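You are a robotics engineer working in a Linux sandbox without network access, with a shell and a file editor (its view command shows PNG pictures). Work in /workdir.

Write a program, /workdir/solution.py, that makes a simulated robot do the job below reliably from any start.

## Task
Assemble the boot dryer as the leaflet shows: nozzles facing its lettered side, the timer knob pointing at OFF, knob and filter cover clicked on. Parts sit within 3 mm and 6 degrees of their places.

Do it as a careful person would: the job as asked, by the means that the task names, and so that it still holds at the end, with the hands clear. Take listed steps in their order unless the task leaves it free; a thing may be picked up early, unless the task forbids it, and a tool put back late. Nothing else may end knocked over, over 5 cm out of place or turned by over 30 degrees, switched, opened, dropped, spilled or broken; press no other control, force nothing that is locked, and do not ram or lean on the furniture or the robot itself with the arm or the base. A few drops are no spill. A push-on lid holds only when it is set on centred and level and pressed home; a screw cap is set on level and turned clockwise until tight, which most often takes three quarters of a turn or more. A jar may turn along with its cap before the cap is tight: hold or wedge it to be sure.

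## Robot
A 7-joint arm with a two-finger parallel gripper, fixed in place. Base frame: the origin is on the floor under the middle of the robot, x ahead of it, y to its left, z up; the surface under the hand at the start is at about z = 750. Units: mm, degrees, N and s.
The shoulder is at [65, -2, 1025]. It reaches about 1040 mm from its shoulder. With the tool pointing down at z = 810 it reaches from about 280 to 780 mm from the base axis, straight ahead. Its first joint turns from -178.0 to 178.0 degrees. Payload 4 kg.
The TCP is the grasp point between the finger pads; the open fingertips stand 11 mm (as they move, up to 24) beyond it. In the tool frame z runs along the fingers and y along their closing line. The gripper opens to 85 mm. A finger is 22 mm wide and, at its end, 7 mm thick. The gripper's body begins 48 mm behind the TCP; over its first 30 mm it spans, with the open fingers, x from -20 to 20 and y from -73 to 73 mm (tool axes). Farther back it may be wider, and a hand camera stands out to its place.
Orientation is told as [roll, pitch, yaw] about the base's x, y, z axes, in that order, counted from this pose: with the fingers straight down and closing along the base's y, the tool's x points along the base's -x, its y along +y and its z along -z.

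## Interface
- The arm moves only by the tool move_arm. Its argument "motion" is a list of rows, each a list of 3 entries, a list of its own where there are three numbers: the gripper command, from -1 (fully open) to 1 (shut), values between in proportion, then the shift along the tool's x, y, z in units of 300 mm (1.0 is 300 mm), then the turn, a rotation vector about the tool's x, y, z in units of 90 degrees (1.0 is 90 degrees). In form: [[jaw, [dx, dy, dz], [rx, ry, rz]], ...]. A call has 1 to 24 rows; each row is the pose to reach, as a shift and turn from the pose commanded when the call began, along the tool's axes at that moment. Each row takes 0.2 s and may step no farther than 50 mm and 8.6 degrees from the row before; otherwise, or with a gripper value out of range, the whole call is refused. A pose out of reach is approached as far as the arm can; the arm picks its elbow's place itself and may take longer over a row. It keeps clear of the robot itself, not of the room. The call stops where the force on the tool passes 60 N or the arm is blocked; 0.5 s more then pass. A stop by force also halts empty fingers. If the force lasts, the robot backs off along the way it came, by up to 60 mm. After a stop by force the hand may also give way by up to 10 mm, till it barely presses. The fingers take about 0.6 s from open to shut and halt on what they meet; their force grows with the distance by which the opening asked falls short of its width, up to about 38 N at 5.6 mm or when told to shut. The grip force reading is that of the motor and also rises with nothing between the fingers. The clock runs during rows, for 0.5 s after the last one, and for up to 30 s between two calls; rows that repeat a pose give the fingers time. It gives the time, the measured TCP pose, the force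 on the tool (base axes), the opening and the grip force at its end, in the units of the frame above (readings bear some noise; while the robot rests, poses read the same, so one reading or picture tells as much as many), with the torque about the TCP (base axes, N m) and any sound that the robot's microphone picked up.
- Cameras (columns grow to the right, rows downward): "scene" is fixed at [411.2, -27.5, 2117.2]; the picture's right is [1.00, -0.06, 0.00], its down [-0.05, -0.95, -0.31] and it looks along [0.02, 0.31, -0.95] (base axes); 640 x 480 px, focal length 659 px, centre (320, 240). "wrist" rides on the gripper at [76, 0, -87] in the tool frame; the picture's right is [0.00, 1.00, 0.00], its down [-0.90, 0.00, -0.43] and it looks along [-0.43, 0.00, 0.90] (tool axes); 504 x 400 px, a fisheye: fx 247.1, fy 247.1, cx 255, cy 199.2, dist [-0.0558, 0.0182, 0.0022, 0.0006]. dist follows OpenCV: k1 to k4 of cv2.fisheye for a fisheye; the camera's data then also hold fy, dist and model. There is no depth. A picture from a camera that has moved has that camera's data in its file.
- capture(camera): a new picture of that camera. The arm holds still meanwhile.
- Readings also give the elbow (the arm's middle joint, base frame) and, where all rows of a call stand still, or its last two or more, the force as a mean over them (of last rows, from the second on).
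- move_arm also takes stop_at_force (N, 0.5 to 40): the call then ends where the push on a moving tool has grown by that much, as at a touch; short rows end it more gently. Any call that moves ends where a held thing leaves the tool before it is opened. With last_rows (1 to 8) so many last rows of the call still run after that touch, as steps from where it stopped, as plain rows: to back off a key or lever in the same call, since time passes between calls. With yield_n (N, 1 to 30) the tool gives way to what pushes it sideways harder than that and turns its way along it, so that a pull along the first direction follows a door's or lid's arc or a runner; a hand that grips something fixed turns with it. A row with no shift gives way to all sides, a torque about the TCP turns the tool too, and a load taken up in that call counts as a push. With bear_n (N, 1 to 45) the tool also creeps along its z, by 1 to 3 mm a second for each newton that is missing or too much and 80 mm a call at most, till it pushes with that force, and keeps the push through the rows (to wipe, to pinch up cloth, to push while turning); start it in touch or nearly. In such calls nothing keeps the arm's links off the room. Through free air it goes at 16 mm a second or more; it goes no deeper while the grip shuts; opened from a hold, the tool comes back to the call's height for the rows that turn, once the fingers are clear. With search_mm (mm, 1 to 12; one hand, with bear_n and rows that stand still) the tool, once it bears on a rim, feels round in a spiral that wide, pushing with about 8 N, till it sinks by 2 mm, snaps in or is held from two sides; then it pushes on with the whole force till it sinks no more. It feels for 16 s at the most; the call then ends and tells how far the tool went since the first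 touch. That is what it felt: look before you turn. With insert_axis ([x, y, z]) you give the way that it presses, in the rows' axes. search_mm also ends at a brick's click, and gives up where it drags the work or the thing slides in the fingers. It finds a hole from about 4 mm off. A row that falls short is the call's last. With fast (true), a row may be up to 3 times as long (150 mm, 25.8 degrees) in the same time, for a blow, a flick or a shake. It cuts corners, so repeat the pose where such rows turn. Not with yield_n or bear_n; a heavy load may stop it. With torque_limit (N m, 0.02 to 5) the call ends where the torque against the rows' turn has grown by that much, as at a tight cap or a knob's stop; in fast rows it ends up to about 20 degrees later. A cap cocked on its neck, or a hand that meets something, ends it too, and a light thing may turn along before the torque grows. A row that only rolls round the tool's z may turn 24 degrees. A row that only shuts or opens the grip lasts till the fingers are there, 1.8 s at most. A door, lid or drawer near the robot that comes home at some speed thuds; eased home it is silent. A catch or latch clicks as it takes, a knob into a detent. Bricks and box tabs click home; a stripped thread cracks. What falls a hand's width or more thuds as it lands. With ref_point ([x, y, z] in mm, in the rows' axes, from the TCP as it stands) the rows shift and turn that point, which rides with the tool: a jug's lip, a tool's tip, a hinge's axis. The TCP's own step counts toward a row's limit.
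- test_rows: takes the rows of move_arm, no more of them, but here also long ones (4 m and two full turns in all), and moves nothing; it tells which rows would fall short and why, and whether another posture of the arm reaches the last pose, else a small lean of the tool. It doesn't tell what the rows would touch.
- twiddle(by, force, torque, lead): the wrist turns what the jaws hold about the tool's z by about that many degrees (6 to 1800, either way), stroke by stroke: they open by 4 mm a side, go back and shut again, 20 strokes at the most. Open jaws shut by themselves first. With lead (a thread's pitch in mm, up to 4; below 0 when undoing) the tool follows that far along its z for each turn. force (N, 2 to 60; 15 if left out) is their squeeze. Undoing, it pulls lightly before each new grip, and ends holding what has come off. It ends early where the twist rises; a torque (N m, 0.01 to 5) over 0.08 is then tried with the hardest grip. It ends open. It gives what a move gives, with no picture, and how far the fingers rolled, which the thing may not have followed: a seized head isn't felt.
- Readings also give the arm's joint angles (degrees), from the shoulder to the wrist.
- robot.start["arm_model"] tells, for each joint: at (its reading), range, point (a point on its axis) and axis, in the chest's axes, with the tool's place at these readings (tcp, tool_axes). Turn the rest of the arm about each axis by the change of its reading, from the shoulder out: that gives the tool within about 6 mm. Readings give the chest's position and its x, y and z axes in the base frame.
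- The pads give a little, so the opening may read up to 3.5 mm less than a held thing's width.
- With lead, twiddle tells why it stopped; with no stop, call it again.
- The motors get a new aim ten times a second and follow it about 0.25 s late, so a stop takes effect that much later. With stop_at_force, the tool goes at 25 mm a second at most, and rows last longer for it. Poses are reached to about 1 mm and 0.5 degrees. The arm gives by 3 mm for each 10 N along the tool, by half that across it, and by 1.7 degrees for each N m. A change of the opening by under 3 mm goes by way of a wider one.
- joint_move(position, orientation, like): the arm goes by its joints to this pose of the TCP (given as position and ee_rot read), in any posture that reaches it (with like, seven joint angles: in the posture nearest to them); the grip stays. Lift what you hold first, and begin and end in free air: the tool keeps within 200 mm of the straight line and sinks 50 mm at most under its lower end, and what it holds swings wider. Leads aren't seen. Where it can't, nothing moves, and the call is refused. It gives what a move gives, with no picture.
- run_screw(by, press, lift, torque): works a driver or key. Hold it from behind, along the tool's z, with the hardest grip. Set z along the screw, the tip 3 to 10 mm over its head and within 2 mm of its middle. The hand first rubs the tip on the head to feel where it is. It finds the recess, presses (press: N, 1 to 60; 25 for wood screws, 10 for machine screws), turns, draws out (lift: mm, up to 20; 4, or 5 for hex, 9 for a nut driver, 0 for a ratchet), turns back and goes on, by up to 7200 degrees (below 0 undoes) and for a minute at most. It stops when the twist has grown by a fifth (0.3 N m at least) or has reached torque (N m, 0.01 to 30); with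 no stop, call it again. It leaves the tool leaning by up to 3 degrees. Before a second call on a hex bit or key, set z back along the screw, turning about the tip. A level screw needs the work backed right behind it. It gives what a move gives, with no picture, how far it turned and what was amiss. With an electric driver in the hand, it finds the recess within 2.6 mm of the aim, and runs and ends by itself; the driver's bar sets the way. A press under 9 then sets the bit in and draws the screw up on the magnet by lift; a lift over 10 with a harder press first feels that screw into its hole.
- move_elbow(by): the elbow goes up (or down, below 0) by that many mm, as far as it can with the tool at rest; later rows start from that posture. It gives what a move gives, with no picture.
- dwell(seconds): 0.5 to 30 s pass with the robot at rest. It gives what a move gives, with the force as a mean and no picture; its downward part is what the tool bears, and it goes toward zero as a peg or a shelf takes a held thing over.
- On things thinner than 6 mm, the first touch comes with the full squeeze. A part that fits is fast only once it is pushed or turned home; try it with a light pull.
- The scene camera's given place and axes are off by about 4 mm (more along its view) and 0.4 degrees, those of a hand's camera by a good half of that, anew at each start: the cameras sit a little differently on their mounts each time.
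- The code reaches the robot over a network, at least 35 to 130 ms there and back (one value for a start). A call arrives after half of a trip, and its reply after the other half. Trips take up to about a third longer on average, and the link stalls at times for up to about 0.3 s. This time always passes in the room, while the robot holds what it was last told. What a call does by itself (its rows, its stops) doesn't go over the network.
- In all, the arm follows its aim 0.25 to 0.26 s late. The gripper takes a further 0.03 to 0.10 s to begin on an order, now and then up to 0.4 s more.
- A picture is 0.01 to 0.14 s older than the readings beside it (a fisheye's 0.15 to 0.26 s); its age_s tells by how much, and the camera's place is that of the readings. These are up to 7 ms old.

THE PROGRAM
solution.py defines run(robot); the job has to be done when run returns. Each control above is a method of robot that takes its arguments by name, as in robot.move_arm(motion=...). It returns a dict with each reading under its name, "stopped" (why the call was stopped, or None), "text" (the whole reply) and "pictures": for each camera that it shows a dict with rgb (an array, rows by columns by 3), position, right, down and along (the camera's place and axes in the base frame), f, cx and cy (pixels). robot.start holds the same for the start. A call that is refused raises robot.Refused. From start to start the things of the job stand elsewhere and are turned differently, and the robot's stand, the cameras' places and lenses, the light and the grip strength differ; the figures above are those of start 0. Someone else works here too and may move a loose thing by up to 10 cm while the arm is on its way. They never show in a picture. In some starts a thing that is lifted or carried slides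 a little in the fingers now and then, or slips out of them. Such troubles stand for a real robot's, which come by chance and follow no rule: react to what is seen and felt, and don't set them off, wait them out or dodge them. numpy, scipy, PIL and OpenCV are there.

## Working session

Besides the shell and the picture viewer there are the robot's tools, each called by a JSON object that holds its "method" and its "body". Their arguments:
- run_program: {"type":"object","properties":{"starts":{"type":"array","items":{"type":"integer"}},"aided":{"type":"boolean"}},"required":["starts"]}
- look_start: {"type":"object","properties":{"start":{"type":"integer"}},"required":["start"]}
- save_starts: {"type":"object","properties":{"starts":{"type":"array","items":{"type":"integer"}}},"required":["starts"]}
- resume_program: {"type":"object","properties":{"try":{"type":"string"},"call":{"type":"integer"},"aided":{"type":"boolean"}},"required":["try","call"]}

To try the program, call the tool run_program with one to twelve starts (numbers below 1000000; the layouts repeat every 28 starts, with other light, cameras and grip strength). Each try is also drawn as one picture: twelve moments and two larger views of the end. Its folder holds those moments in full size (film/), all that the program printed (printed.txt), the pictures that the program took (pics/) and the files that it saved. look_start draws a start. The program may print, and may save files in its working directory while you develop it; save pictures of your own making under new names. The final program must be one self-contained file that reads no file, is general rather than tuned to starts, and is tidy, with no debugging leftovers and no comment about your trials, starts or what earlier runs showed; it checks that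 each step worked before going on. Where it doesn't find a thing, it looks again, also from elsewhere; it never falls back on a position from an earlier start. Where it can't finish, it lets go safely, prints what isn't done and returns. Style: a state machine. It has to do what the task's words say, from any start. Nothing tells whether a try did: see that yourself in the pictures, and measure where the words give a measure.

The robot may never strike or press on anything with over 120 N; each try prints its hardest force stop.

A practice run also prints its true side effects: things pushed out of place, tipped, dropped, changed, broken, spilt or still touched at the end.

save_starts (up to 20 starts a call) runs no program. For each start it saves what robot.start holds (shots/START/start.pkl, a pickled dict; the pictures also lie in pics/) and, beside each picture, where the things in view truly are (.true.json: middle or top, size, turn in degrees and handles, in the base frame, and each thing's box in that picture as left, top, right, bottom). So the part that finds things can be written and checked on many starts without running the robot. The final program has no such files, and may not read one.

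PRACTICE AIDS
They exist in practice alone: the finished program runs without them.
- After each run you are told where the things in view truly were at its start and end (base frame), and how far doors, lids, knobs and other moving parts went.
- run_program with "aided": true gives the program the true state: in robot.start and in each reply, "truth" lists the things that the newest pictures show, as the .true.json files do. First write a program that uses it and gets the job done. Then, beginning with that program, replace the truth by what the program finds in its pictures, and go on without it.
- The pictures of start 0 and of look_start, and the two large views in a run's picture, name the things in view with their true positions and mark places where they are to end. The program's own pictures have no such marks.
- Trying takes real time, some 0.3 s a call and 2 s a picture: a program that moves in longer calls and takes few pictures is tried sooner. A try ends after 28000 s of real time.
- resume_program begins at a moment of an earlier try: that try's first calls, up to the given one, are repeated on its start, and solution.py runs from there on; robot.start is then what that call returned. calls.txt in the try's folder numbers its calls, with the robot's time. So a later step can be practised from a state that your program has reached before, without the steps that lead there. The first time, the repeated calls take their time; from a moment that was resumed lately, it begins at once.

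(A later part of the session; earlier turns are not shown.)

```bash
cd /workdir && cat src/40_vision.py src/45_find.py
```

```text
# ----------------------------------------------------------------------------
# Vision: the outline of a shape is matched to the edges in pictures.
# A "body" is a pair of a shape and its pose.
# ----------------------------------------------------------------------------

FISHEYE_HALF_ANGLE = np.radians(58)


def sample(image, pixels):
    flat = pixels.reshape(-1, 2).astype(np.float32)
    grid = np.resize(flat, (len(flat) // 1024 + 1, 1024, 2)) if len(flat) else np.zeros((1, 1, 2), np.float32)
    values = cv2.remap(image, grid, None, cv2.INTER_LINEAR, borderMode=cv2.BORDER_REPLICATE)
    return values.reshape(-1, *image.shape[2:])[:len(flat)].reshape(pixels.shape[:-1] + image.shape[2:])


def ramp(values, zero, one):
    return np.clip((values - zero) / (one - zero), 0, 1)


def chroma(rgb):
    rgb = np.asarray(rgb, np.float32)
    level = rgb.mean(-1, keepdims=True)
    return (rgb - level) / (level + 12)


def likeness(rgb, colour):
    """From 0 to 1, how well each pixel could be a lit or shaded patch of that colour."""
    seen, wanted = chroma(rgb), chroma(colour)
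    strength, full = np.linalg.norm(seen, axis=-1), np.linalg.norm(wanted)
    if full > 0.1:
        return ramp(unit(seen) @ unit(wanted), 0.85, 0.94) * ramp(strength / full, 0.2, 0.4)
    level = rgb.mean(-1)
    return ramp(strength, 0.3, 0.2) * ramp(level, colour[0] + 70, colour[0] + 40) * ramp(level / colour[0], 0, 0.2)


class View:
    """A picture. lens holds the camera's correction: shift, turn, and focal length in per cent."""

    def __init__(self, picture, lens, opening=None):
        rgb = np.asarray(picture["rgb"], np.float32)
        height, width = rgb.shape[:2]
        typical = np.percentile(rgb[:height * 3 // 5, width // 5:-width // 5].reshape(-1, 3), 60, axis=0)
        cast = np.clip(typical / typical.mean(), 0.87, 1.15)
        self.rgb = rgb * np.float32(150 / np.clip(typical.mean(), 100, 220) / cast)
        axes = Rotation.from_matrix(np.c_[picture["right"], picture["down"], picture["along"]]).as_matrix()
        self.given = pose(picture["position"], axes)
        self.focal = np.array([picture["f"], picture.get("fy", picture["f"])])
        self.middle = np.array([picture["cx"], picture["cy"]])
        self.size = np.array([width, height])
        self.dist = picture["dist"] if picture.get("model") == "fisheye" else None
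        self.lens = lens
        self.tool = self.given @ inverse(CAMERA_IN_TOOL)
        self.blockers = [] if opening is None else [(hand_shape(round(np.clip(opening, 0, 85))), self.tool)]
        self._blurred, self._like = {}, {}

    def frame(self, lens=None):
        lens = self.lens if lens is None else lens
        return self.given @ pose(lens[:3], turn(lens[3:6]))

    @property
    def eye(self):
        return self.frame()[:3, 3]

    def project(self, points, lens=None):
        lens = self.lens if lens is None else lens
        local = apply(inverse(self.frame(lens)), points)
        if self.dist is None:
            scale = 1 / np.maximum(local[..., 2], 1.0)
        else:
            off_axis = np.hypot(local[..., 0], local[..., 1]) + 1e-9
            angle = np.arctan2(off_axis, local[..., 2])
            scale = angle * np.polyval([*self.dist[::-1], 1], angle ** 2) / off_axis
        return self.middle + self.focal * (1 + lens[6] / 100) * local[..., :2] * scale[..., None]

    def mm_per_pixel(self, point):
        return np.linalg.norm(point - self.eye) / self.focal[0]

    def in_picture(self, pixels):
        inside = np.all((pixels > 3) & (pixels < self.size - 4), -1)
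        if self.dist is not None:
            inside &= np.linalg.norm(pixels - self.middle, axis=-1) < self.focal[0] * FISHEYE_HALF_ANGLE
        return inside

    def sees(self, points, bodies=()):
        seen = self.in_picture(self.project(points))
        for shape, frame in (*self.blockers, *bodies):
            back = inverse(frame)
            seen[seen] = ~shape.hides(apply(back, self.eye), apply(back, points[seen]))
        return seen

    def blurred(self, sigma):
        """The picture and its gradients along columns and rows, blurred by about sigma pixels."""
        sigma = 0.7 * 1.4 ** max(0, round(np.log(sigma / 0.7) / np.log(1.4)))
        if sigma not in self._blurred:
            image = cv2.GaussianBlur(self.rgb, (0, 0), sigma)
            slopes = [cv2.Sobel(image, -1, dx, 1 - dx, scale=(sigma + 0.6) / 8) for dx in (1, 0)]
            self._blurred[sigma] = image, *slopes
        return self._blurred[sigma]

    def like(self, colour):
        if colour not in self._like:
            self._like[colour] = likeness(self.blurred(0.7)[0], colour).astype(np.float32)
        return self._like[colour]

    def rectified(self, frame, half, cell):
        """The picture on the xy plane of frame (rows along y), and the points of that grid."""
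        ticks = np.arange(-half, half + cell / 2, cell)
        points = apply(frame, np.dstack([*np.meshgrid(ticks, ticks), np.zeros((len(ticks),) * 2)]))
        return sample(self.blurred(0.7)[0], self.project(points)), points


class Outline:
    """The visible edge points of a body in one view."""

    def __init__(self, view, body, others, spacing):
        shape, frame = body
        back = inverse(frame)
        eye = apply(back, view.eye)
        points, tangents, inward, colours, step, outer = shape.outline(eye, spacing)
        exposed = ~shape.hides(eye, points)
        placed = apply(frame, points)
        pixels = view.project(placed)
        along = unit(view.project(apply(frame, points + tangents / 10)) - pixels)
        normals = np.c_[along[:, 1], -along[:, 0]]
        normals *= np.sign(np.sum(normals * (view.project(apply(frame, points + inward / 10)) - pixels), 1))[:, None]
        keep = exposed & view.sees(placed, others)
        grey = step.mean(1, keepdims=True)
        self.view, self.share = view, keep.sum() / max(exposed.sum(), 1)
        self.points, self.pixels, self.normals, self.outer = points[keep], pixels[keep], normals[keep], outer[keep]
        self.tint = unit(step - 0.7 * grey)[keep]
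        self.either_way = (outer & (np.abs(step).max(1) < 60))[keep]
        self.fills = [(colour, self.outer & np.all(colours[keep] == colour, 1))
                      for colour in set(map(tuple, colours[keep & outer]))]

    def __len__(self):
        return len(self.points)

    def filled(self, pixels):
        """From 0 to 1, whether these pixels (rows of one per point) have the body's colour."""
        fill = np.ones(pixels.shape[:-1])
        for colour, which in self.fills:
            fill[:, which] = sample(self.view.like(colour), pixels[:, which])
        return fill

    def agreement(self, frames, blur):
        """For each pose and point, from 0 to 1, how well the picture shows the expected edge."""
        pixels = self.view.project(np.einsum("fij,pj->fpi", frames[:, :3, :3], self.points) + frames[:, None, :3, 3])
        gx, gy = (np.einsum("fpc,pc->fp", sample(image, pixels), self.tint) for image in self.view.blurred(blur)[1:])
        across = gx * self.normals[:, 0] + gy * self.normals[:, 1]
        across = np.where(self.either_way, across, np.maximum(across, 0))
        fill = self.filled(pixels + self.normals * (1.3 + blur))
        return across ** 2 / (gx ** 2 + gy ** 2 + 30) * fill * self.view.in_picture(pixels)

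    def edges(self, reach):
        """The offset along each normal to the fitting edge, NaN where there is none."""
        ticks = np.arange(-reach - 0.5, reach + 0.51, 0.25)
        profile = sample(self.view.blurred(0.7)[0], self.pixels[:, None] + self.normals[:, None] * ticks[:, None])
        slope = np.einsum("ptc,pc->pt", profile[:, 4:] - profile[:, :-4], self.tint)
        slope = np.where(self.either_way[:, None], np.abs(slope), slope)
        ticks, before, here, after = ticks[3:-3], slope[:, :-2], slope[:, 1:-1], slope[:, 2:]
        peaks = (here >= before) & (here > after) & (here > 4) & (self.outer[:, None] | (np.abs(ticks) <= 2))
        peaks &= self.filled(self.pixels + self.normals * (ticks[:, None, None] + 1.5)).T > 0.3
        merit = np.where(peaks, np.sqrt(np.abs(here)) * np.exp(-1.4 * (ticks / reach) ** 2), 0)
        best = np.arange(len(merit)), merit.argmax(1)
        bend = np.minimum(before[best] - 2 * here[best] + after[best], -1e-6)
        offsets = ticks[best[1]] + 0.125 * (before[best] - after[best]) / bend
        return np.where(merit[best] > 0, offsets, np.nan)


def outlines(views, body, others=(), pixels_apart=2.0):
    """The body's outlines in the views that show a fair part of it."""
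    shape, frame = body
    found = []
    for view in views:
        spacing = max(pixels_apart * view.mm_per_pixel(apply(frame, shape.centre)), shape.radius / 40)
        outline = Outline(view, body, others, spacing)
        if len(outline) >= 10 and outline.share > 0.15:
            found.append(outline)
    return found


def best_of(views, body, frames, step, others=()):
    """Of poses near the body's own and about step mm apart, the best match and its score."""
    scores, weight = np.zeros(len(frames)), 1e-9
    for outline in outlines(views, body, others, 3.0):
        blur = 0.5 * step / outline.view.mm_per_pixel(apply(body[1], body[0].centre))
        scores += outline.agreement(frames, blur).mean(1) * outline.share
        weight += outline.share
    best = scores.argmax()
    return frames[best], scores[best] / weight


def slid_about(frame, about, xs, ys, zs):
    """The pose shifted over a grid along the axes of about."""
    offsets = np.array(list(itertools.product(xs, ys, zs))) @ about[:3, :3].T
    frames = np.tile(frame, (len(offsets), 1, 1))
    frames[:, :3, 3] += offsets
    return frames


def span(half, step):
    return np.arange(-(half // step), half // step + 1) * step


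def fit(views, body, about, slack, others=(), reaches=(3.0, 2.0, 1.5), lens_slack=None):
    """Refine a pose. slack is how far it may shift and turn along the axes of about.
    With lens_slack the correction of the views' camera is refined along with it."""
    shape, start = body
    lens = views[0].lens
    slack = np.r_[slack, np.zeros(7) if lens_slack is None else lens_slack]
    free = np.flatnonzero(slack)
    guess = np.r_[np.zeros(6), lens]
    for reach in reaches:
        matches = []
        for outline in outlines(views, (shape, nudged(start, guess, about)), others):
            offsets = outline.edges(reach)
            hit = ~np.isnan(offsets)
            targets = outline.pixels[hit] + outline.normals[hit] * offsets[hit, None]
            matches.append((outline.view, outline.points[hit], outline.normals[hit], targets))
        count = sum(len(match[1]) for match in matches)
        if count < 10:
            break

        def misses(values):
            frame, trial = nudged(start, values, about), None if lens_slack is None else values[6:]
            return np.concatenate([np.sum(normals * (view.project(apply(frame, points), trial) - targets), 1)
                                   for view, points, normals, targets in matches])

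        for _ in range(3):
            miss = misses(guess)
            slopes = np.array([misses(guess + 0.01 * np.eye(13)[k]) - miss for k in free]).T / 0.01
            weights = min(1, 40 * len(matches) / count) / 0.3 ** 2 / (1 + (4 * miss / reach) ** 2)
            normal = slopes.T @ (slopes * weights[:, None]) + np.diag(slack[free] ** -2.0)
            guess[free] -= np.linalg.solve(normal, slopes.T @ (miss * weights) + guess[free] / slack[free] ** 2)
        if lens_slack is not None:
            lens[:] = guess[6:]
    return nudged(start, guess, about)


def quality(views, body, others=()):
    """From 0 to 1, how much of the outline the views confirm; and how many whole views that makes."""
    score, weight = 0.0, 1e-9
    for outline in outlines(views, body, others):
        sharp = np.abs(np.nan_to_num(outline.edges(2.0), nan=9)) < 1.0
        score += outline.share * np.mean(sharp * outline.agreement(body[1][None], 0.7)[0])
        weight += outline.share
    return score / weight, weight


# ----------------------------------------------------------------------------
# Finding things on the table.
# ----------------------------------------------------------------------------

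CELL = 4.0
LEVEL = np.eye(4)


def darkness(rgb, cells):
    """How much darker each spot of a rectified picture is than its surroundings."""
    level = rgb.max(-1)
    around = cv2.morphologyEx(level, cv2.MORPH_CLOSE, cv2.getStructuringElement(cv2.MORPH_ELLIPSE, (cells, cells)))
    return 1 - level / (around + 1)


def peaks(score, points, least, apart, most):
    """The points at the highest local maxima of a score map."""
    top = (score >= cv2.dilate(score, np.ones((3, 3)))) & (score > least)
    found = []
    for point in points[top][np.argsort(-score[top])]:
        if all(flat_distance(point, other) > apart for other in found):
            found.append(point)
            if len(found) == most:
                break
    return found


def pointer_heading(view, frame):
    """The direction of the white line on the knob's top in the knob's frame, or None."""
    patch, points = view.rectified(frame @ pose((0, 0, 18)), 15, 0.25)
    flat = apply(inverse(frame), points)[..., :2]
    face = (np.linalg.norm(flat, axis=-1) < 14) & view.sees(points.reshape(-1, 3)).reshape(flat.shape[:2])
    if face.mean() < 0.4:
        return None
    white = np.where(face, patch[..., 1:].mean(-1) - np.median(patch[face][:, 1:]), 0)
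    count, labels = cv2.connectedComponents((white > max(0.45 * white.max(), 15)).astype(np.uint8))
    if count < 2:
        return None
    line = labels == max(range(1, count), key=lambda label: white[labels == label].sum())
    middle = np.average(flat[line], 0, white[line])
    spreads, axes = np.linalg.eigh(np.cov(flat[line].T, aweights=white[line]))
    along = axes[:, 1] * np.sign(axes[:, 1] @ middle)
    if not (2 < spreads[1] ** 0.5 < 5.5 and spreads[1] > 3 * spreads[0] and along @ unit(middle) > 0.93):
        return None
    return heading(along)


class TableMap:
    """A square of the table as some views show it, at the height of a level plane."""

    def __init__(self, views, middle, half, height, others=()):
        self.patches, self.seen = [], []
        for view in views:
            patch, self.points = view.rectified(pose((*middle[:2], height)), half, CELL)
            coarse = self.points[::3, ::3]
            seen = view.sees(coarse.reshape(-1, 3), others).reshape(coarse.shape[:2]).astype(np.float32)
            self.patches.append(patch)
            self.seen.append(cv2.resize(seen, patch.shape[:2]) > 0.9)
        self.times_seen = np.sum(self.seen, 0)

    def mean(self, measure, blur):
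        total = sum(measure(patch) * seen for patch, seen in zip(self.patches, self.seen))
        return cv2.GaussianBlur(np.float32(total / (self.times_seen + 0.3)), (0, 0), blur / CELL)

    def bare(self):
        """Where some view shows nothing but the smooth, grey table top."""
        found = False
        for patch, seen in zip(self.patches, self.seen):
            level = patch.mean(-1)
            rough = cv2.morphologyEx(level, cv2.MORPH_GRADIENT, np.ones((3, 3))) > 0.16 * level
            found = found | seen & ~rough & (level > 100) & (np.linalg.norm(chroma(patch), axis=-1) < 0.1)
        return found


def scan(views, shape, starts, half, step, others=()):
    """The best match among the start poses, each slid over the table by up to half."""
    ticks = span(half, step)
    return max((best_of(views, (shape, start), slid_about(start, LEVEL, ticks, ticks, [0]), step, others)
                for start in starts), key=lambda match: match[1])


def turned_about(frame, point, angles):
    return [nudged(frame, [0, 0, 0, 0, 0, angle], pose(point)) for angle in angles]


def find_base(views, floor):
    """The pose of the empty base, found by its five dark collars; or None."""
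    collars = np.array([(*np.subtract(at, WELL), 0) for at in SOCKETS])
    angles = np.arange(0, 360, 3)
    guesses = []
    for view in views:
        table = TableMap([view], view.eye, 640, floor + 64)
        dark = table.mean(lambda patch: darkness(patch, 19), 8)
        for well in peaks(dark, table.points, 0.3, 30, 40):
            places = np.array([well + collars @ yawed(angle).T for angle in angles])
            scores = sample(dark, (places - table.points[0, 0])[..., :2] / CELL).min(1)
            rotation = yawed(angles[scores.argmax()])
            guesses.append((scores.max(), pose(np.r_[well[:2], floor] - rotation @ (*WELL, 0), rotation)))
    for _, frame in sorted(guesses, key=lambda guess: -guess[0])[:4]:
        frame = scan(views, BASE.shape, turned_about(frame, frame[:3, 3], span(4, 2)), 9, 3)[0]
        frame = fit(views, (BASE.shape, frame), frame, [5, 5, 3, 0, 0, 3])
        score, weight = quality(views, (BASE.shape, frame))
        if score > 0.45 and weight > 0.6:
            return frame
    return None


def find_leaflet(views, base):
    """The pose of the leaflet, which stands near the base and roughly faces it; or None."""
    matches = []
    for angle in range(0, 360, 5):
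        facing = pose(base[:3, 3], yawed(angle))
        start = facing @ pose((0, 270, 0))
        frames = slid_about(start, facing, span(180, 15), span(120, 10), [0])
        matches.append(best_of(views, (LEAFLET.shape, start), frames, 12))
    best, best_score = None, 0.3
    for frame, _ in sorted(matches, key=lambda match: -match[1])[:8]:
        frame = scan(views, LEAFLET.shape, turned_about(frame, frame[:3, 3], span(3, 1.5)), 12, 4)[0]
        frame = fit(views, (LEAFLET.shape, frame), frame, [5, 5, 0, 0, 0, 2])
        score = quality(views, (LEAFLET.shape, frame))[0]
        if score > best_score:
            best, best_score = frame, score
    return best


def refit(views, thing, others, slack=4.0):
    """The part's pose refined on the table, and how well the views confirm it."""
    upright = tilt_of(thing.frame) % 180 < 1
    spin = 8 if thing.kind is NOZZLE or not upright else 0
    freedom = [slack, slack, 0.3, 0, 0, spin]
    frame = fit(views, thing.body, pose(thing.centre), freedom, others)
    return frame, *quality(views, (thing.kind.shape, frame), others)


def likely_places(views, kind, top, middle, half, floor, others, most):
    """Where the views show the kind's colour at all heights up to top."""
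    def measure(patch):
        return likeness(patch, kind.colour) * (1 if np.ptp(kind.colour) else 2.5 * darkness(patch, 19))

    shares = (0.2, 0.6, 0.97) if top > 60 else (0.5,)
    tables = [TableMap(views, middle, half, floor + share * top, others) for share in shares]
    score = np.prod([table.mean(measure, 6) for table in tables], 0) ** (1 / len(tables))
    return peaks(score, tables[0].points, 0.25, 30, most)


def find_parts(views, kind, rests, middle, half, floor, others, most):
    """Parts of a kind in a square of the table, as (score, thing), the best first."""
    found = []
    for rest in rests:
        top = np.ptp(kind.shape.corners @ rest[2])
        angles = range(0, 360, 15) if kind is NOZZLE or rest is ON_SIDE else [0]
        for place in likely_places(views, kind, top, middle, half, floor, others, most):
            near = sorted(views, key=lambda view: np.linalg.norm(view.eye - place))[:5]
            starts = [resting_pose(kind, yawed(angle) @ rest, place, floor) for angle in angles]
            frame, rough = scan(near, kind.shape, starts, 18, 3, others)
            if rough > 0.2:
                frame, score, weight = refit(near, Thing(kind, frame), others)
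                found.append((score * weight / (weight + 0.2), Thing(kind, frame)))
    return sorted(found, key=lambda match: -match[0])


def find_dryer(views, dryer, others):
    """The pose of a dryer that has been moved some way from where it was; or None."""
    shape, before = dryer
    starts = [start for place in slid_about(before, LEVEL, span(120, 60), span(120, 60), [0])
              for start in turned_about(place, place[:3, 3], span(48, 6))]
    frame = scan(views, shape, starts, 30, 6, others)[0]
    frame = scan(views, shape, turned_about(frame, frame[:3, 3], span(4, 2)), 9, 3, others)[0]
    frame = fit(views, (shape, frame), frame, [5, 5, 0.3, 0, 0, 3], others)
    return frame if quality(views, (shape, frame), others)[0] > 0.45 else None


def measure_grip(view, kind, grip):
    """The pose in the tool frame of a part that was held with this grip and may have slid."""
    pads = view.tool @ pose((0, 0, tip_length(kind.width) - 12))
    slack = [3, 0.4, 3, 0.7, 2, 2 if kind is NOZZLE else 0]
    start = view.tool @ grip
    swung = [nudged(start, [0, 0, 0, 0, angle, 0], pads) for angle in span(12, 4)]
    slid = max((best_of([view], (kind.shape, frame), slid_about(frame, pads, span(12, 2), [0], span(18, 2)), 2)
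                for frame in swung), key=lambda match: match[1])[0]
    fits = [fit([view], (kind.shape, frame), pads, slack) for frame in (start, slid)]
    scores = [quality([view], (kind.shape, frame))[0] for frame in fits]
    best = int(scores[1] > scores[0] + 0.08)
    return inverse(view.tool) @ fits[best], scores[best]
```

```bash
cd /workdir && cat src/60_arm.py src/70_plan.py
```

```text
# ----------------------------------------------------------------------------
# The arm: what it reaches, and the calls that move it.
# ----------------------------------------------------------------------------

CAMERA_OUTWARD = TOOL_DOWN @ yawed(180)
ROW_SHIFT, ROW_TURN, MOST_ROWS = 45.0, 8.0, 24


class Reach:
    """The arm as shoulder, elbow and wrist, with the elbow up."""

    def __init__(self, start):
        model = start["arm_model"]
        points = np.array(model["point"], float)
        self.shoulder = np.array(start["chest position"]) + (*points[0, :2], points[1, 2])
        self.upper, self.fore = np.linalg.norm(points[[3, 5]] - points[[1, 3]], axis=1)
        self.hand = np.linalg.norm(model["tcp"] - points[5])
        self.longest = self.upper + self.fore - 6
        self.ranges = np.array(model["range"], float) + (3, -3)
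        self.ranges[4:] = (-100, 100), (10, self.ranges[5, 1]), self.ranges[6] + (5, -5)

    def wrist(self, tool):
        return tool[:3, 3] - self.hand * tool[:3, 2]

    def posture(self, tool):
        """Joint angles and the elbow's place for a tool pose; None if it is out of reach."""
        span = self.wrist(tool) - self.shoulder
        length = np.linalg.norm(span)
        if not self.upper - self.fore < length < self.longest:
            return None
        raised = np.arccos((self.upper ** 2 + length ** 2 - self.fore ** 2) / (2 * self.upper * length))
        bend = np.degrees(np.arccos((length ** 2 - self.upper ** 2 - self.fore ** 2) / (2 * self.upper * self.fore)))
        swing, pitch = heading(span), np.degrees(np.arccos(span[2] / length) - raised)
        hand = (yawed(swing) @ turn([0, pitch + bend, 0])).T @ tool[:3, :3]
        joints = np.array([swing, pitch, 0, bend, -heading(hand[:, 2]), tilt_of(hand), heading(hand[2])])
        if np.any(joints < self.ranges[:, 0]) or np.any(joints > self.ranges[:, 1]):
            return None
        return joints, self.shoulder + yawed(swing) @ turn([0, pitch, 0]) @ UP * self.upper

    def drawn_in(self, tool):
        """The pose, moved level towards or away from the shoulder until the wrist can be there."""
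        span = self.wrist(tool) - self.shoulder
        radius = np.hypot(*span[:2])
        farthest = np.sqrt(max((self.longest - 4) ** 2 - span[2] ** 2, 0))
        return shifted(tool, np.r_[span[:2], 0] * (min(max(radius, 230), farthest) / radius - 1))

    def polar(self, tool):
        """Bearing, distance and height from the shoulder; lean (sideways, outward) and twist."""
        span = tool[:3, 3] - self.shoulder
        local = yawed(-heading(span)) @ tool[:3, :3]
        axis = unit(np.cross(-UP, local[:, 2])) * (180 - tilt_of(local))
        twist = heading(turn(-axis) @ local[:, 0])
        return np.array([heading(span), np.hypot(*span[:2]), tool[2, 3], axis[0], -axis[1], twist])

    def from_polar(self, bearing, distance, height, sideways=0.0, outward=0.0, twist=0.0):
        position = np.r_[self.shoulder[:2], height] + yawed(bearing) @ (distance, 0, 0)
        return pose(position, yawed(bearing) @ turn([sideways, -outward, 0]) @ yawed(twist) @ CAMERA_OUTWARD)

    def sweep(self, start, goal):
        """Poses from start to goal that go round the shoulder and never wind the wrist past its stop."""
        first, last = self.polar(start), self.polar(goal)
        bearing, distance, height, sideways, outward, twist = last - first
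        shift = np.linalg.norm([np.radians(bearing) * max(first[1], last[1]), distance, height])
        angle = np.linalg.norm([sideways, outward, bearing + twist])
        steps = int(max(shift / (ROW_SHIFT - 5), angle / (ROW_TURN - 1))) + 1
        between = np.linspace(first, last, steps + 1)[1:-1]
        return [self.drawn_in(self.from_polar(*values)) for values in between] + [goal]


def straight(start, goal, step=ROW_SHIFT):
    """Evenly spaced poses after start, up to goal."""
    shift, angle = goal[:3, 3] - start[:3, 3], turn_vector(start[:3, :3].T @ goal[:3, :3])
    steps = int(max(np.linalg.norm(shift) / step, np.linalg.norm(angle) / ROW_TURN)) + 1
    return [pose(start[:3, 3] + shift * k / steps, start[:3, :3] @ turn(angle * k / steps))
            for k in range(1, steps + 1)]


def backed_off(tool, distance):
    return shifted(tool, -distance * tool[:3, 2])


class Arm:
    """Moves the robot. Poses are in the frame in which the wrist camera's place is given."""

    def __init__(self, robot):
        self.robot, self.reading = robot, robot.start
        self.reach = Reach(robot.start)
        self.lens = np.zeros(7)
        self.offset = np.zeros(3)
        self.jaw = -1.0

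    @property
    def tool(self):
        rotation = Rotation.from_euler("xyz", self.reading["ee_rot"], degrees=True).as_matrix() @ TOOL_DOWN
        return pose(self.reading["position"] + self.offset, rotation)

    @property
    def opening(self):
        return self.reading["width"]

    @property
    def push(self):
        """The force with which the surroundings hold the tool up."""
        return self.reading["wrist_force"][2]

    def heard(self, *sounds):
        lines = [line for line in self.reading["text"].splitlines() if line.startswith("heard")]
        return any(sound in line for line in lines for sound in sounds)

    def look(self):
        view = View(self.robot.capture(camera="wrist")["pictures"]["wrist"], self.lens, self.opening)
        self.offset = view.tool[:3, 3] - self.reading["position"]
        return view

    def send(self, poses, **options):
        back = inverse(self.tool)
        rows = [[self.jaw, ((back @ p)[:3, 3] / 300).tolist(), (turn_vector(back @ p) / 90).tolist()] for p in poses]
        self.reading = self.robot.move_arm(motion=rows, **options)
        return not self.reading["stopped"]

    def follow(self, path, step=ROW_SHIFT, **options):
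        """Go through the poses and come to rest. False if the arm was stopped or fell short."""
        path = list(path)
        while path:
            rows = []
            while path and len(rows) < MOST_ROWS - 2:
                leg = straight(rows[-1] if rows else self.tool, path[0], step)
                room = MOST_ROWS - 2 - len(rows)
                rows += leg[:room]
                if len(leg) <= room:
                    path.pop(0)
            if not self.send(rows + rows[-1:] * 2, **options):
                return False
            miss = inverse(self.tool) @ rows[-1]
            if np.linalg.norm(miss[:3, 3]) > 12 or np.linalg.norm(turn_vector(miss)) > 4:
                return False
        return True

    def settle(self, goal):
        """Go to a near pose, and correct until the tool is within half a millimetre of it."""
        for _ in range(4):
            if not self.follow([goal], 10, stop_at_force=8) or flat_distance(self.tool[:3, 3], goal[:3, 3]) < 0.5:
                break

    def feel_down(self, force, radius):
        """Bear down on a rim and feel round until the held thing sinks in."""
        self.send([self.tool] * 4, bear_n=force, search_mm=radius, insert_axis=(-self.tool[2, :3]).tolist())

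    def ease_off(self):
        """Rise until the tool hardly presses; the arm gives by 0.3 mm for each newton."""
        if self.push > 2:
            self.follow([shifted(self.tool, 0.3 * self.push * UP)])

    def raise_elbow(self):
        posture = self.reach.posture(self.tool)
        sag = 0 if posture is None else posture[1][2] - self.reading["elbow"][2]
        if sag > 30:
            self.reading = self.robot.move_elbow(by=float(sag))

    def set_opening(self, opening):
        """Takes effect with the next move."""
        self.jaw = float(np.clip(1 - 2 * opening / FULL_OPENING, -1, 1))

    def grip(self, opening, at=None):
        self.set_opening(opening)
        return self.send([self.tool if at is None else at] * 5)

    def jump(self, goal):
        """Go by the joints, into the elbow-up posture."""
        posture = self.reach.posture(goal)
        if posture is None:
            return False
        angles = Rotation.from_matrix(goal[:3, :3] @ TOOL_DOWN).as_euler("xyz", degrees=True)
        try:
            self.reading = self.robot.joint_move(position=(goal[:3, 3] - self.offset).tolist(),
                                                 orientation=angles.tolist(), like=posture[0].tolist())
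        except self.robot.Refused:
            return False
        return not self.reading["stopped"]


# ----------------------------------------------------------------------------
# Planning: grasps, places to put a part, and ways between them.
# ----------------------------------------------------------------------------

LEAST_GAP, AMPLE_GAP = 2.5, 14.0
MOST_LEAN = 72.0
PARTS_TOP = 100.0       # no loose part stands taller
LOOK_HEIGHT = 25.0      # above a seat's hover height, for the first look at it
WITHDRAWAL = 60.0       # of the open hand from a part that it has let go
NO_WAY = np.inf


@dataclass
class Scene:
    """What is known of the table."""
    base: np.ndarray = None
    leaflet: np.ndarray = None
    loose: list = field(default_factory=list)
    filled: list = field(default_factory=list)
    clutter: np.ndarray = field(default_factory=lambda: np.zeros((0, 3)))
    strangers: list = field(default_factory=list)
    free_spots: list = field(default_factory=list)

    @property
    def floor(self):
        return self.base[2, 3]

    @property
    def dryer(self):
        return dryer_shape(tuple(self.filled)), self.base

    def bodies(self, without=None):
        leaflet = [] if self.leaflet is None else [(LEAFLET.shape, self.leaflet)]
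        return [self.dryer, *leaflet, *(part.body for part in self.loose if part is not without)]

    def open_seats(self):
        """The empty seats of the first unfinished step."""
        remaining = ([seat for seat in step if seat not in self.filled] for step in STEPS)
        return next((seats for seats in remaining if seats), [])

    def missing(self, kind):
        needed = sum(seat.kind is kind for seat in SEATS if seat not in self.filled)
        return needed - sum(part.kind is kind for part in self.loose)

    def on_deck(self, point):
        return bool(np.all(np.abs(apply(inverse(self.base), point)[:2]) < DECK_HALF + 5))

    def has_room_for(self, part):
        """Whether a part could be there, given what else is known to be on the table."""
        taken = [other.centre for other in self.loose] + self.strangers
        return not self.on_deck(part.centre) and all(flat_distance(part.centre, place) > 30 for place in taken)

    def set_aside(self, part):
        """Treat something that was taken for a part as clutter."""
        self.loose.remove(part)
        self.strangers.append(part.centre)
        self.clutter = np.vstack([self.clutter, apply(part.frame, part.kind.shape.cloud)])

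    def note_obstacle(self, tool, opening):
        tips = [(0, side * (opening / 2 + 4), tip_length(opening)) for side in (-1, 1)]
        self.clutter = np.vstack([self.clutter, apply(tool, tips)])

    def map_table(self, table):
        """Note the things that are no part of the kit, and the places where a part can be set down."""
        def disc(radius):
            return cv2.getStructuringElement(cv2.MORPH_ELLIPSE, (2 * int(radius / CELL) + 1,) * 2)

        covered = np.zeros(table.times_seen.shape, np.uint8)
        for part in self.loose:
            cells = (apply(part.frame, part.kind.shape.corners) - table.points[0, 0])[:, :2] / CELL
            cv2.fillConvexPoly(covered, cv2.convexHull(cells.round().astype(np.int32)), 1)
        bare, covered = table.bare(), cv2.dilate(covered, disc(14)) > 0
        labels = cv2.connectedComponents(cv2.erode(np.uint8(bare), disc(4)))[1]
        near_base = (np.linalg.norm(table.points - self.base[:3, 3], axis=-1) < 200) & (labels > 0)
        top = np.uint8(labels == np.bincount(labels[near_base], minlength=2)[1:].argmax() + 1)
        outline = cv2.fillConvexPoly(np.zeros_like(top), cv2.convexHull(cv2.findNonZero(top)), 1) > 0
        strange = cv2.morphologyEx(np.uint8(outline & ~bare & ~covered & (table.times_seen > 1)), cv2.MORPH_OPEN, disc(8))
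        self.clutter = table.points[strange > 0] + 35 * UP
        roomy = cv2.erode(np.uint8((cv2.dilate(top, disc(4)) > 0) | covered & outline), disc(60), borderValue=0)
        self.free_spots = list(table.points[::5, ::5][roomy[::5, ::5] > 0])


def box_gap(points, low, high, limit=40.0):
    """The distance from some boxes to the nearest of the points, up to limit."""
    points = points[np.all((points > low.min(0) - limit) & (points < high.max(0) + limit), 1)]
    outside = np.maximum(np.maximum(low[:, None] - points, points - high[:, None]), 0)
    return float(np.sqrt(np.min(np.sum(outside ** 2, -1), initial=limit ** 2)))


@lru_cache(maxsize=32)
def hand_boxes(opening):
    boxes = np.array(finger_boxes(opening) + HOUSING_BOXES, float)
    return boxes[:, 0], boxes[:, 1]


def hand_gap(tool, opening, points):
    return box_gap(apply(inverse(tool), points), *hand_boxes(round(opening)), AMPLE_GAP)


def hand_bottom(tool, opening):
    low, high = hand_boxes(round(opening))
    return tool[2, 3] + np.minimum(low * tool[2, :3], high * tool[2, :3]).sum(1).min()


@lru_cache(maxsize=None)
def grasps(kind):
    """Tool poses in the part's frame with the pads flat on its sides, and a cost for each."""
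    def fits(tool):
        return (hand_gap(tool, kind.width + 6, kind.shape.cloud) > 0.5 and
                all(hand_gap(backed_off(tool, back), kind.width + 12, kind.shape.cloud) > LEAST_GAP for back in (20, 40)))

    tools, costs = [], []
    for (rank, hold), lean in itertools.product(enumerate(kind.holds), range(-180, 180, 10)):
        section = pose((0, -hold.ahead, hold.height), turn([hold.tilt, 0, 0]))
        rolls = range(0, 360, 15) if hold.round else (90, 270)
        around = [backed_off(section @ pose(rotation=yawed(roll) @ turn([0, lean, 0]) @ TOOL_DOWN),
                             tip_length(kind.width) - hold.overshoot) for roll in rolls]
        if kind is NOZZLE or fits(around[0]):
            for roll, tool in zip(rolls, around):
                if kind is not NOZZLE or fits(tool):
                    tools.append(tool)
                    costs.append(0.5 * rank + 1.5 * (kind is NOZZLE and roll % 180 != 90))
    return np.array(tools), np.array(costs)


def hover_height(seat):
    return (seat.hover if seat else 5) + LOOK_HEIGHT


@dataclass
class Transfer:
    """A plan to take a part to a seat, or to a place on the table if seat is None."""
    part: Thing
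    grip: np.ndarray        # the part's pose in the tool frame
    opening: float          # of the fingers as they come down around it
    goal: np.ndarray        # the part's pose in its place
    seat: Seat
    cost: float

    @property
    def pick(self):
        return self.part.frame @ inverse(self.grip)

    @property
    def release(self):
        return self.goal @ inverse(self.grip)

    @property
    def hover(self):
        return shifted(self.release, hover_height(self.seat) * UP)


class Planner:
    """Plans the handling of one part (or none) among the other things as they stand now."""

    def __init__(self, reach, scene, part=None):
        self.reach, self.scene, self.part = reach, scene, part
        self.points = np.vstack([apply(frame, shape.cloud) for shape, frame in scene.bodies(part)])
        self._onward = {}

    def gap(self, tool, opening):
        """How far the hand and forearm are from other things; below 0 if the pose cannot be taken."""
        posture = self.reach.posture(tool)
        if posture is None or hand_bottom(tool, opening) < self.scene.floor + LEAST_GAP:
            return -1.0
        wrist = self.reach.wrist(tool)
        high = self.points[self.points[:, 2] > min(wrist[2], posture[1][2]) - 70] - wrist
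        forearm = posture[1] - wrist
        beside = high - np.clip(high @ forearm / (forearm @ forearm), 0, 1)[:, None] * forearm
        return min(hand_gap(tool, opening, self.points), np.linalg.norm(beside, axis=1).min(initial=999) - 55)

    def strain(self, tool):
        """The cost of a pose by its lean and by how near it takes the arm to its limits."""
        posture = self.reach.posture(tool)
        lean = 180 - tilt_of(tool)
        if posture is None or lean > MOST_LEAN:
            return NO_WAY
        bend, twist = posture[0][3], abs(posture[0][6])
        return ((lean / 30) ** 2 + 2 * max(0, -tool[2, 0]) + ramp(bend, 35, 15) + ramp(bend, 130, 142)
                + 0.2 * (twist / 180) ** 2 + ramp(twist, 140, 170))

    def crowding(self, tools, opening):
        """The cost of the tightest of these poses."""
        least = AMPLE_GAP
        for tool in tools:
            least = min(least, self.gap(tool, opening))
            if least < LEAST_GAP:
                return NO_WAY
        return 3 * ramp(least, AMPLE_GAP, LEAST_GAP) ** 2

    def standoff(self, tool):
        """The pose behind a grasp from which the hand looks, clear above the loose parts."""
        rise = self.scene.floor + PARTS_TOP + 12 - hand_bottom(tool, FULL_OPENING)
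        return backed_off(tool, np.clip(rise / -tool[2, 2], 70, 125))

    def pick_cost(self, part, tool):
        """The cost of a grasp, and the opening with which to come down."""
        way_in = [tool, *straight(tool, self.standoff(tool), 30)]
        options = []
        for spare, cost in ((24, 0), (12, 1)):
            opening = min(part.kind.width + spare, FULL_OPENING)
            cost += self.crowding(way_in, opening) + self.crowding([shifted(tool, 35 * UP)], part.kind.width)
            options.append((cost + 4 * ramp(hand_gap(tool, opening, self.scene.clutter), 6, 0), opening))
            if options[0][0] < 1:
                break
        return min(options)

    def let_go_height(self, kind, tool, seat):
        """How far above its place the part has to be let go for the fingers' sake; None if too far."""
        most = 0 if seat is None or kind.clicks else seat.depth - 8
        heights = (h for h in np.arange(0, most + 1, 2) if self.gap(shifted(tool, h * UP), kind.width) >= LEAST_GAP)
        return next(heights, None)

    def place_cost(self, kind, tool, seat):
        height = self.let_go_height(kind, tool, seat)
        if height is None:
            return NO_WAY
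        tool = shifted(tool, height * UP)
        above = hover_height(seat) - height
        way_out = [tool, *straight(tool, backed_off(tool, WITHDRAWAL), 30)]
        return (height / 10 + self.crowding(way_out, kind.width + 12)
                + self.crowding(straight(tool, shifted(tool, above * UP), 25), kind.width))

    def best_place(self, kind, grip, targets):
        """(cost, tool pose, seat) for putting a part so held at one of the targets: (pose, seat) pairs."""
        options = []
        for frame, seat in targets:
            spins = range(0, 360, 15) if not kind.directed and tilt_of(frame) < 1 else [0]
            for spin in spins:
                tool = frame @ pose(rotation=yawed(spin)) @ inverse(grip)
                options.append((self.strain(tool), tool, seat))
        best = NO_WAY, None, None
        for cost, tool, seat in sorted(options, key=lambda option: option[0]):
            if cost >= best[0]:
                break
            cost += self.place_cost(kind, tool, seat)
            if cost < best[0]:
                best = cost, tool, seat
        return best

    def transfer(self, part, targets, bound=NO_WAY):
        """The best way to take the part to one of the targets in one go, or None if all cost over bound."""
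        kind, (tools, costs) = part.kind, grasps(part.kind)
        upward = [frame[2, :3] @ tools[:, :3, 2].T for frame in (part.frame, targets[0][0])]
        usable = np.flatnonzero(np.max(upward, 0) < -np.cos(np.radians(MOST_LEAN)))
        ranked = sorted((costs[k] + self.strain(part.frame @ tools[k]), k) for k in usable)
        any_spin = not kind.directed and tilt_of(targets[0][0]) < 1
        best, places = None, {}
        for cost, k in ranked:
            bound = best.cost if best else bound
            if cost >= bound:
                break
            grip = inverse(tools[k])
            key = tuple(grip[:3, 2:].round(2).flat) if any_spin else k
            if key not in places:
                places[key] = self.best_place(kind, grip, targets)
            placing, release, seat = places[key]
            if cost + placing < bound:
                picking, opening = self.pick_cost(part, part.frame @ tools[k])
                if cost + placing + picking < bound:
                    best = Transfer(part, grip, opening, release @ grip, seat, cost + placing + picking)
        return best

    def seat_targets(self, seats):
        return [(self.scene.base @ seat.frame, seat) for seat in seats]

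    @cached_property
    def spots(self):
        """A few free places on the table within easy reach."""
        low = self.points[:, :2]
        rated = [(min(np.linalg.norm(low - spot[:2], axis=1).min(), 130)
                  - 0.25 * max(abs(flat_distance(spot, self.reach.shoulder) - 500) - 50, 0), k)
                 for k, spot in enumerate(self.scene.free_spots)]
        chosen = []
        for rating, k in sorted(rated, reverse=True):
            spot = self.scene.free_spots[k]
            if rating > 20 and len(chosen) < 2 and all(flat_distance(spot, other) > 120 for other in chosen):
                chosen.append(spot)
        return chosen

    @cached_property
    def stopovers(self):
        """Resting poses at the free places, upright ones first."""
        kind = self.part.kind
        rests = [rest for rest in kind.rests[:3] if rest is not INVERTED]
        return [Thing(kind, resting_pose(kind, yawed(angle) @ rest, spot, self.scene.floor),
                      self.part.aim_known or rest is UPRIGHT)
                for rest in rests for spot in self.spots
                for angle in (range(0, 360, 30) if kind.directed or rest is not UPRIGHT else [0])]

    def first_move(self, part, seats, stops, bound):
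        """The first transfer of a way to one of the seats that sets the part down so many times."""
        if stops == 0:
            ready = part.aim_known or part.upright
            return self.transfer(part, self.seat_targets(seats), bound) if ready else None
        for stopover in self.stopovers:
            move = self.transfer(part, [(stopover.frame, None)], bound)
            if move:
                if (stopover, stops, bound) not in self._onward:
                    self._onward[stopover, stops, bound] = self.first_move(stopover, seats, stops - 1, bound)
                if self._onward[stopover, stops, bound]:
                    return move
        return None

    def viewpoints(self, target, distance, styles):
        """Free tool poses that look at target, one for each (sideways lean, outward lean, twist)."""
        bearing = heading(target - self.reach.shoulder)
        aim = CAMERA_IN_TOOL[:3, 3] + turn([0, -14, 0]) @ UP * distance
        for style in styles:
            rotation = self.reach.from_polar(bearing, 0, 0, *style)[:3, :3]
            tool = self.reach.drawn_in(pose(target - rotation @ aim, rotation))
            lifted = (self.reach.drawn_in(shifted(tool, rise * UP)) for rise in range(0, 250, 40))
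            tool = next((tool for tool in lifted if self.gap(tool, FULL_OPENING) >= AMPLE_GAP), None)
            if tool is not None:
                yield tool

    def climb(self, tool, height):
        """Poses from tool up to height: straight up, and drawn in where the reach ends."""
        top = shifted(tool, max(height - tool[2, 3], 0) * UP)
        return [self.reach.drawn_in(step) for step in straight(tool, top, 30)]

    def route(self, start, goal, opening, grip=None):
        """A clear way up, across and down, with the part in the hand if its grip is given; or None."""
        def bottom(tool):
            held = [] if grip is None else [apply(tool @ grip, self.part.kind.shape.corners)[:, 2].min()]
            return min(hand_bottom(tool, opening), *held, np.inf)

        def clear(tool, margin):
            upright = min(flat_distance(tool[:3, 3], end[:3, 3]) for end in (start, goal)) < 1
            if grip is not None and not upright:
                corners = self.part.kind.shape.corners
                if box_gap(apply(inverse(tool @ grip), self.points), corners.min(0)[None], corners.max(0)[None]) < margin:
                    return False
            return self.gap(tool, opening) >= margin

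        hang = max(tool[2, 3] - bottom(tool) for tool in (start, goal))
        over_dryer = self.scene.floor + max(self.scene.dryer[0].corners[:, 2].max(), PARTS_TOP) + 25 + hang
        heights = [over_dryer, over_dryer + 50, self.points[:, 2].max() + 30 + hang, over_dryer - 50]
        if flat_distance(start[:3, 3], goal[:3, 3]) < 60:
            heights.insert(0, max(start[2, 3], goal[2, 3]))
        margins = [min(self.gap(end, opening) - 1, 1.0) for end in (start, goal)]
        for height in heights:
            up, down = self.climb(start, height), self.climb(goal, height)[::-1]
            across = self.reach.sweep(up[-1], down[0])
            if (all(clear(tool, margins[0]) for tool in up) and all(clear(tool, margins[1]) for tool in down)
                    and all(clear(tool, AMPLE_GAP - 2) for tool in across[:-1])):
                return [*up, up[-1], *across, *down, goal]
        return None


def plan_next(reach, scene, parts, seats):
    """The next transfer for one of the parts: easy ways come before awkward ones, short before long."""
    planners = [Planner(reach, scene, part) for part in parts]
    for stops, bound in ((0, 4.5), (1, 4.5), (0, 9), (1, 9), (2, 9), (0, NO_WAY), (1, NO_WAY), (2, NO_WAY)):
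        for planner in planners:
            move = planner.first_move(planner.part, seats, stops, bound)
            if move:
                return move
    return None
```

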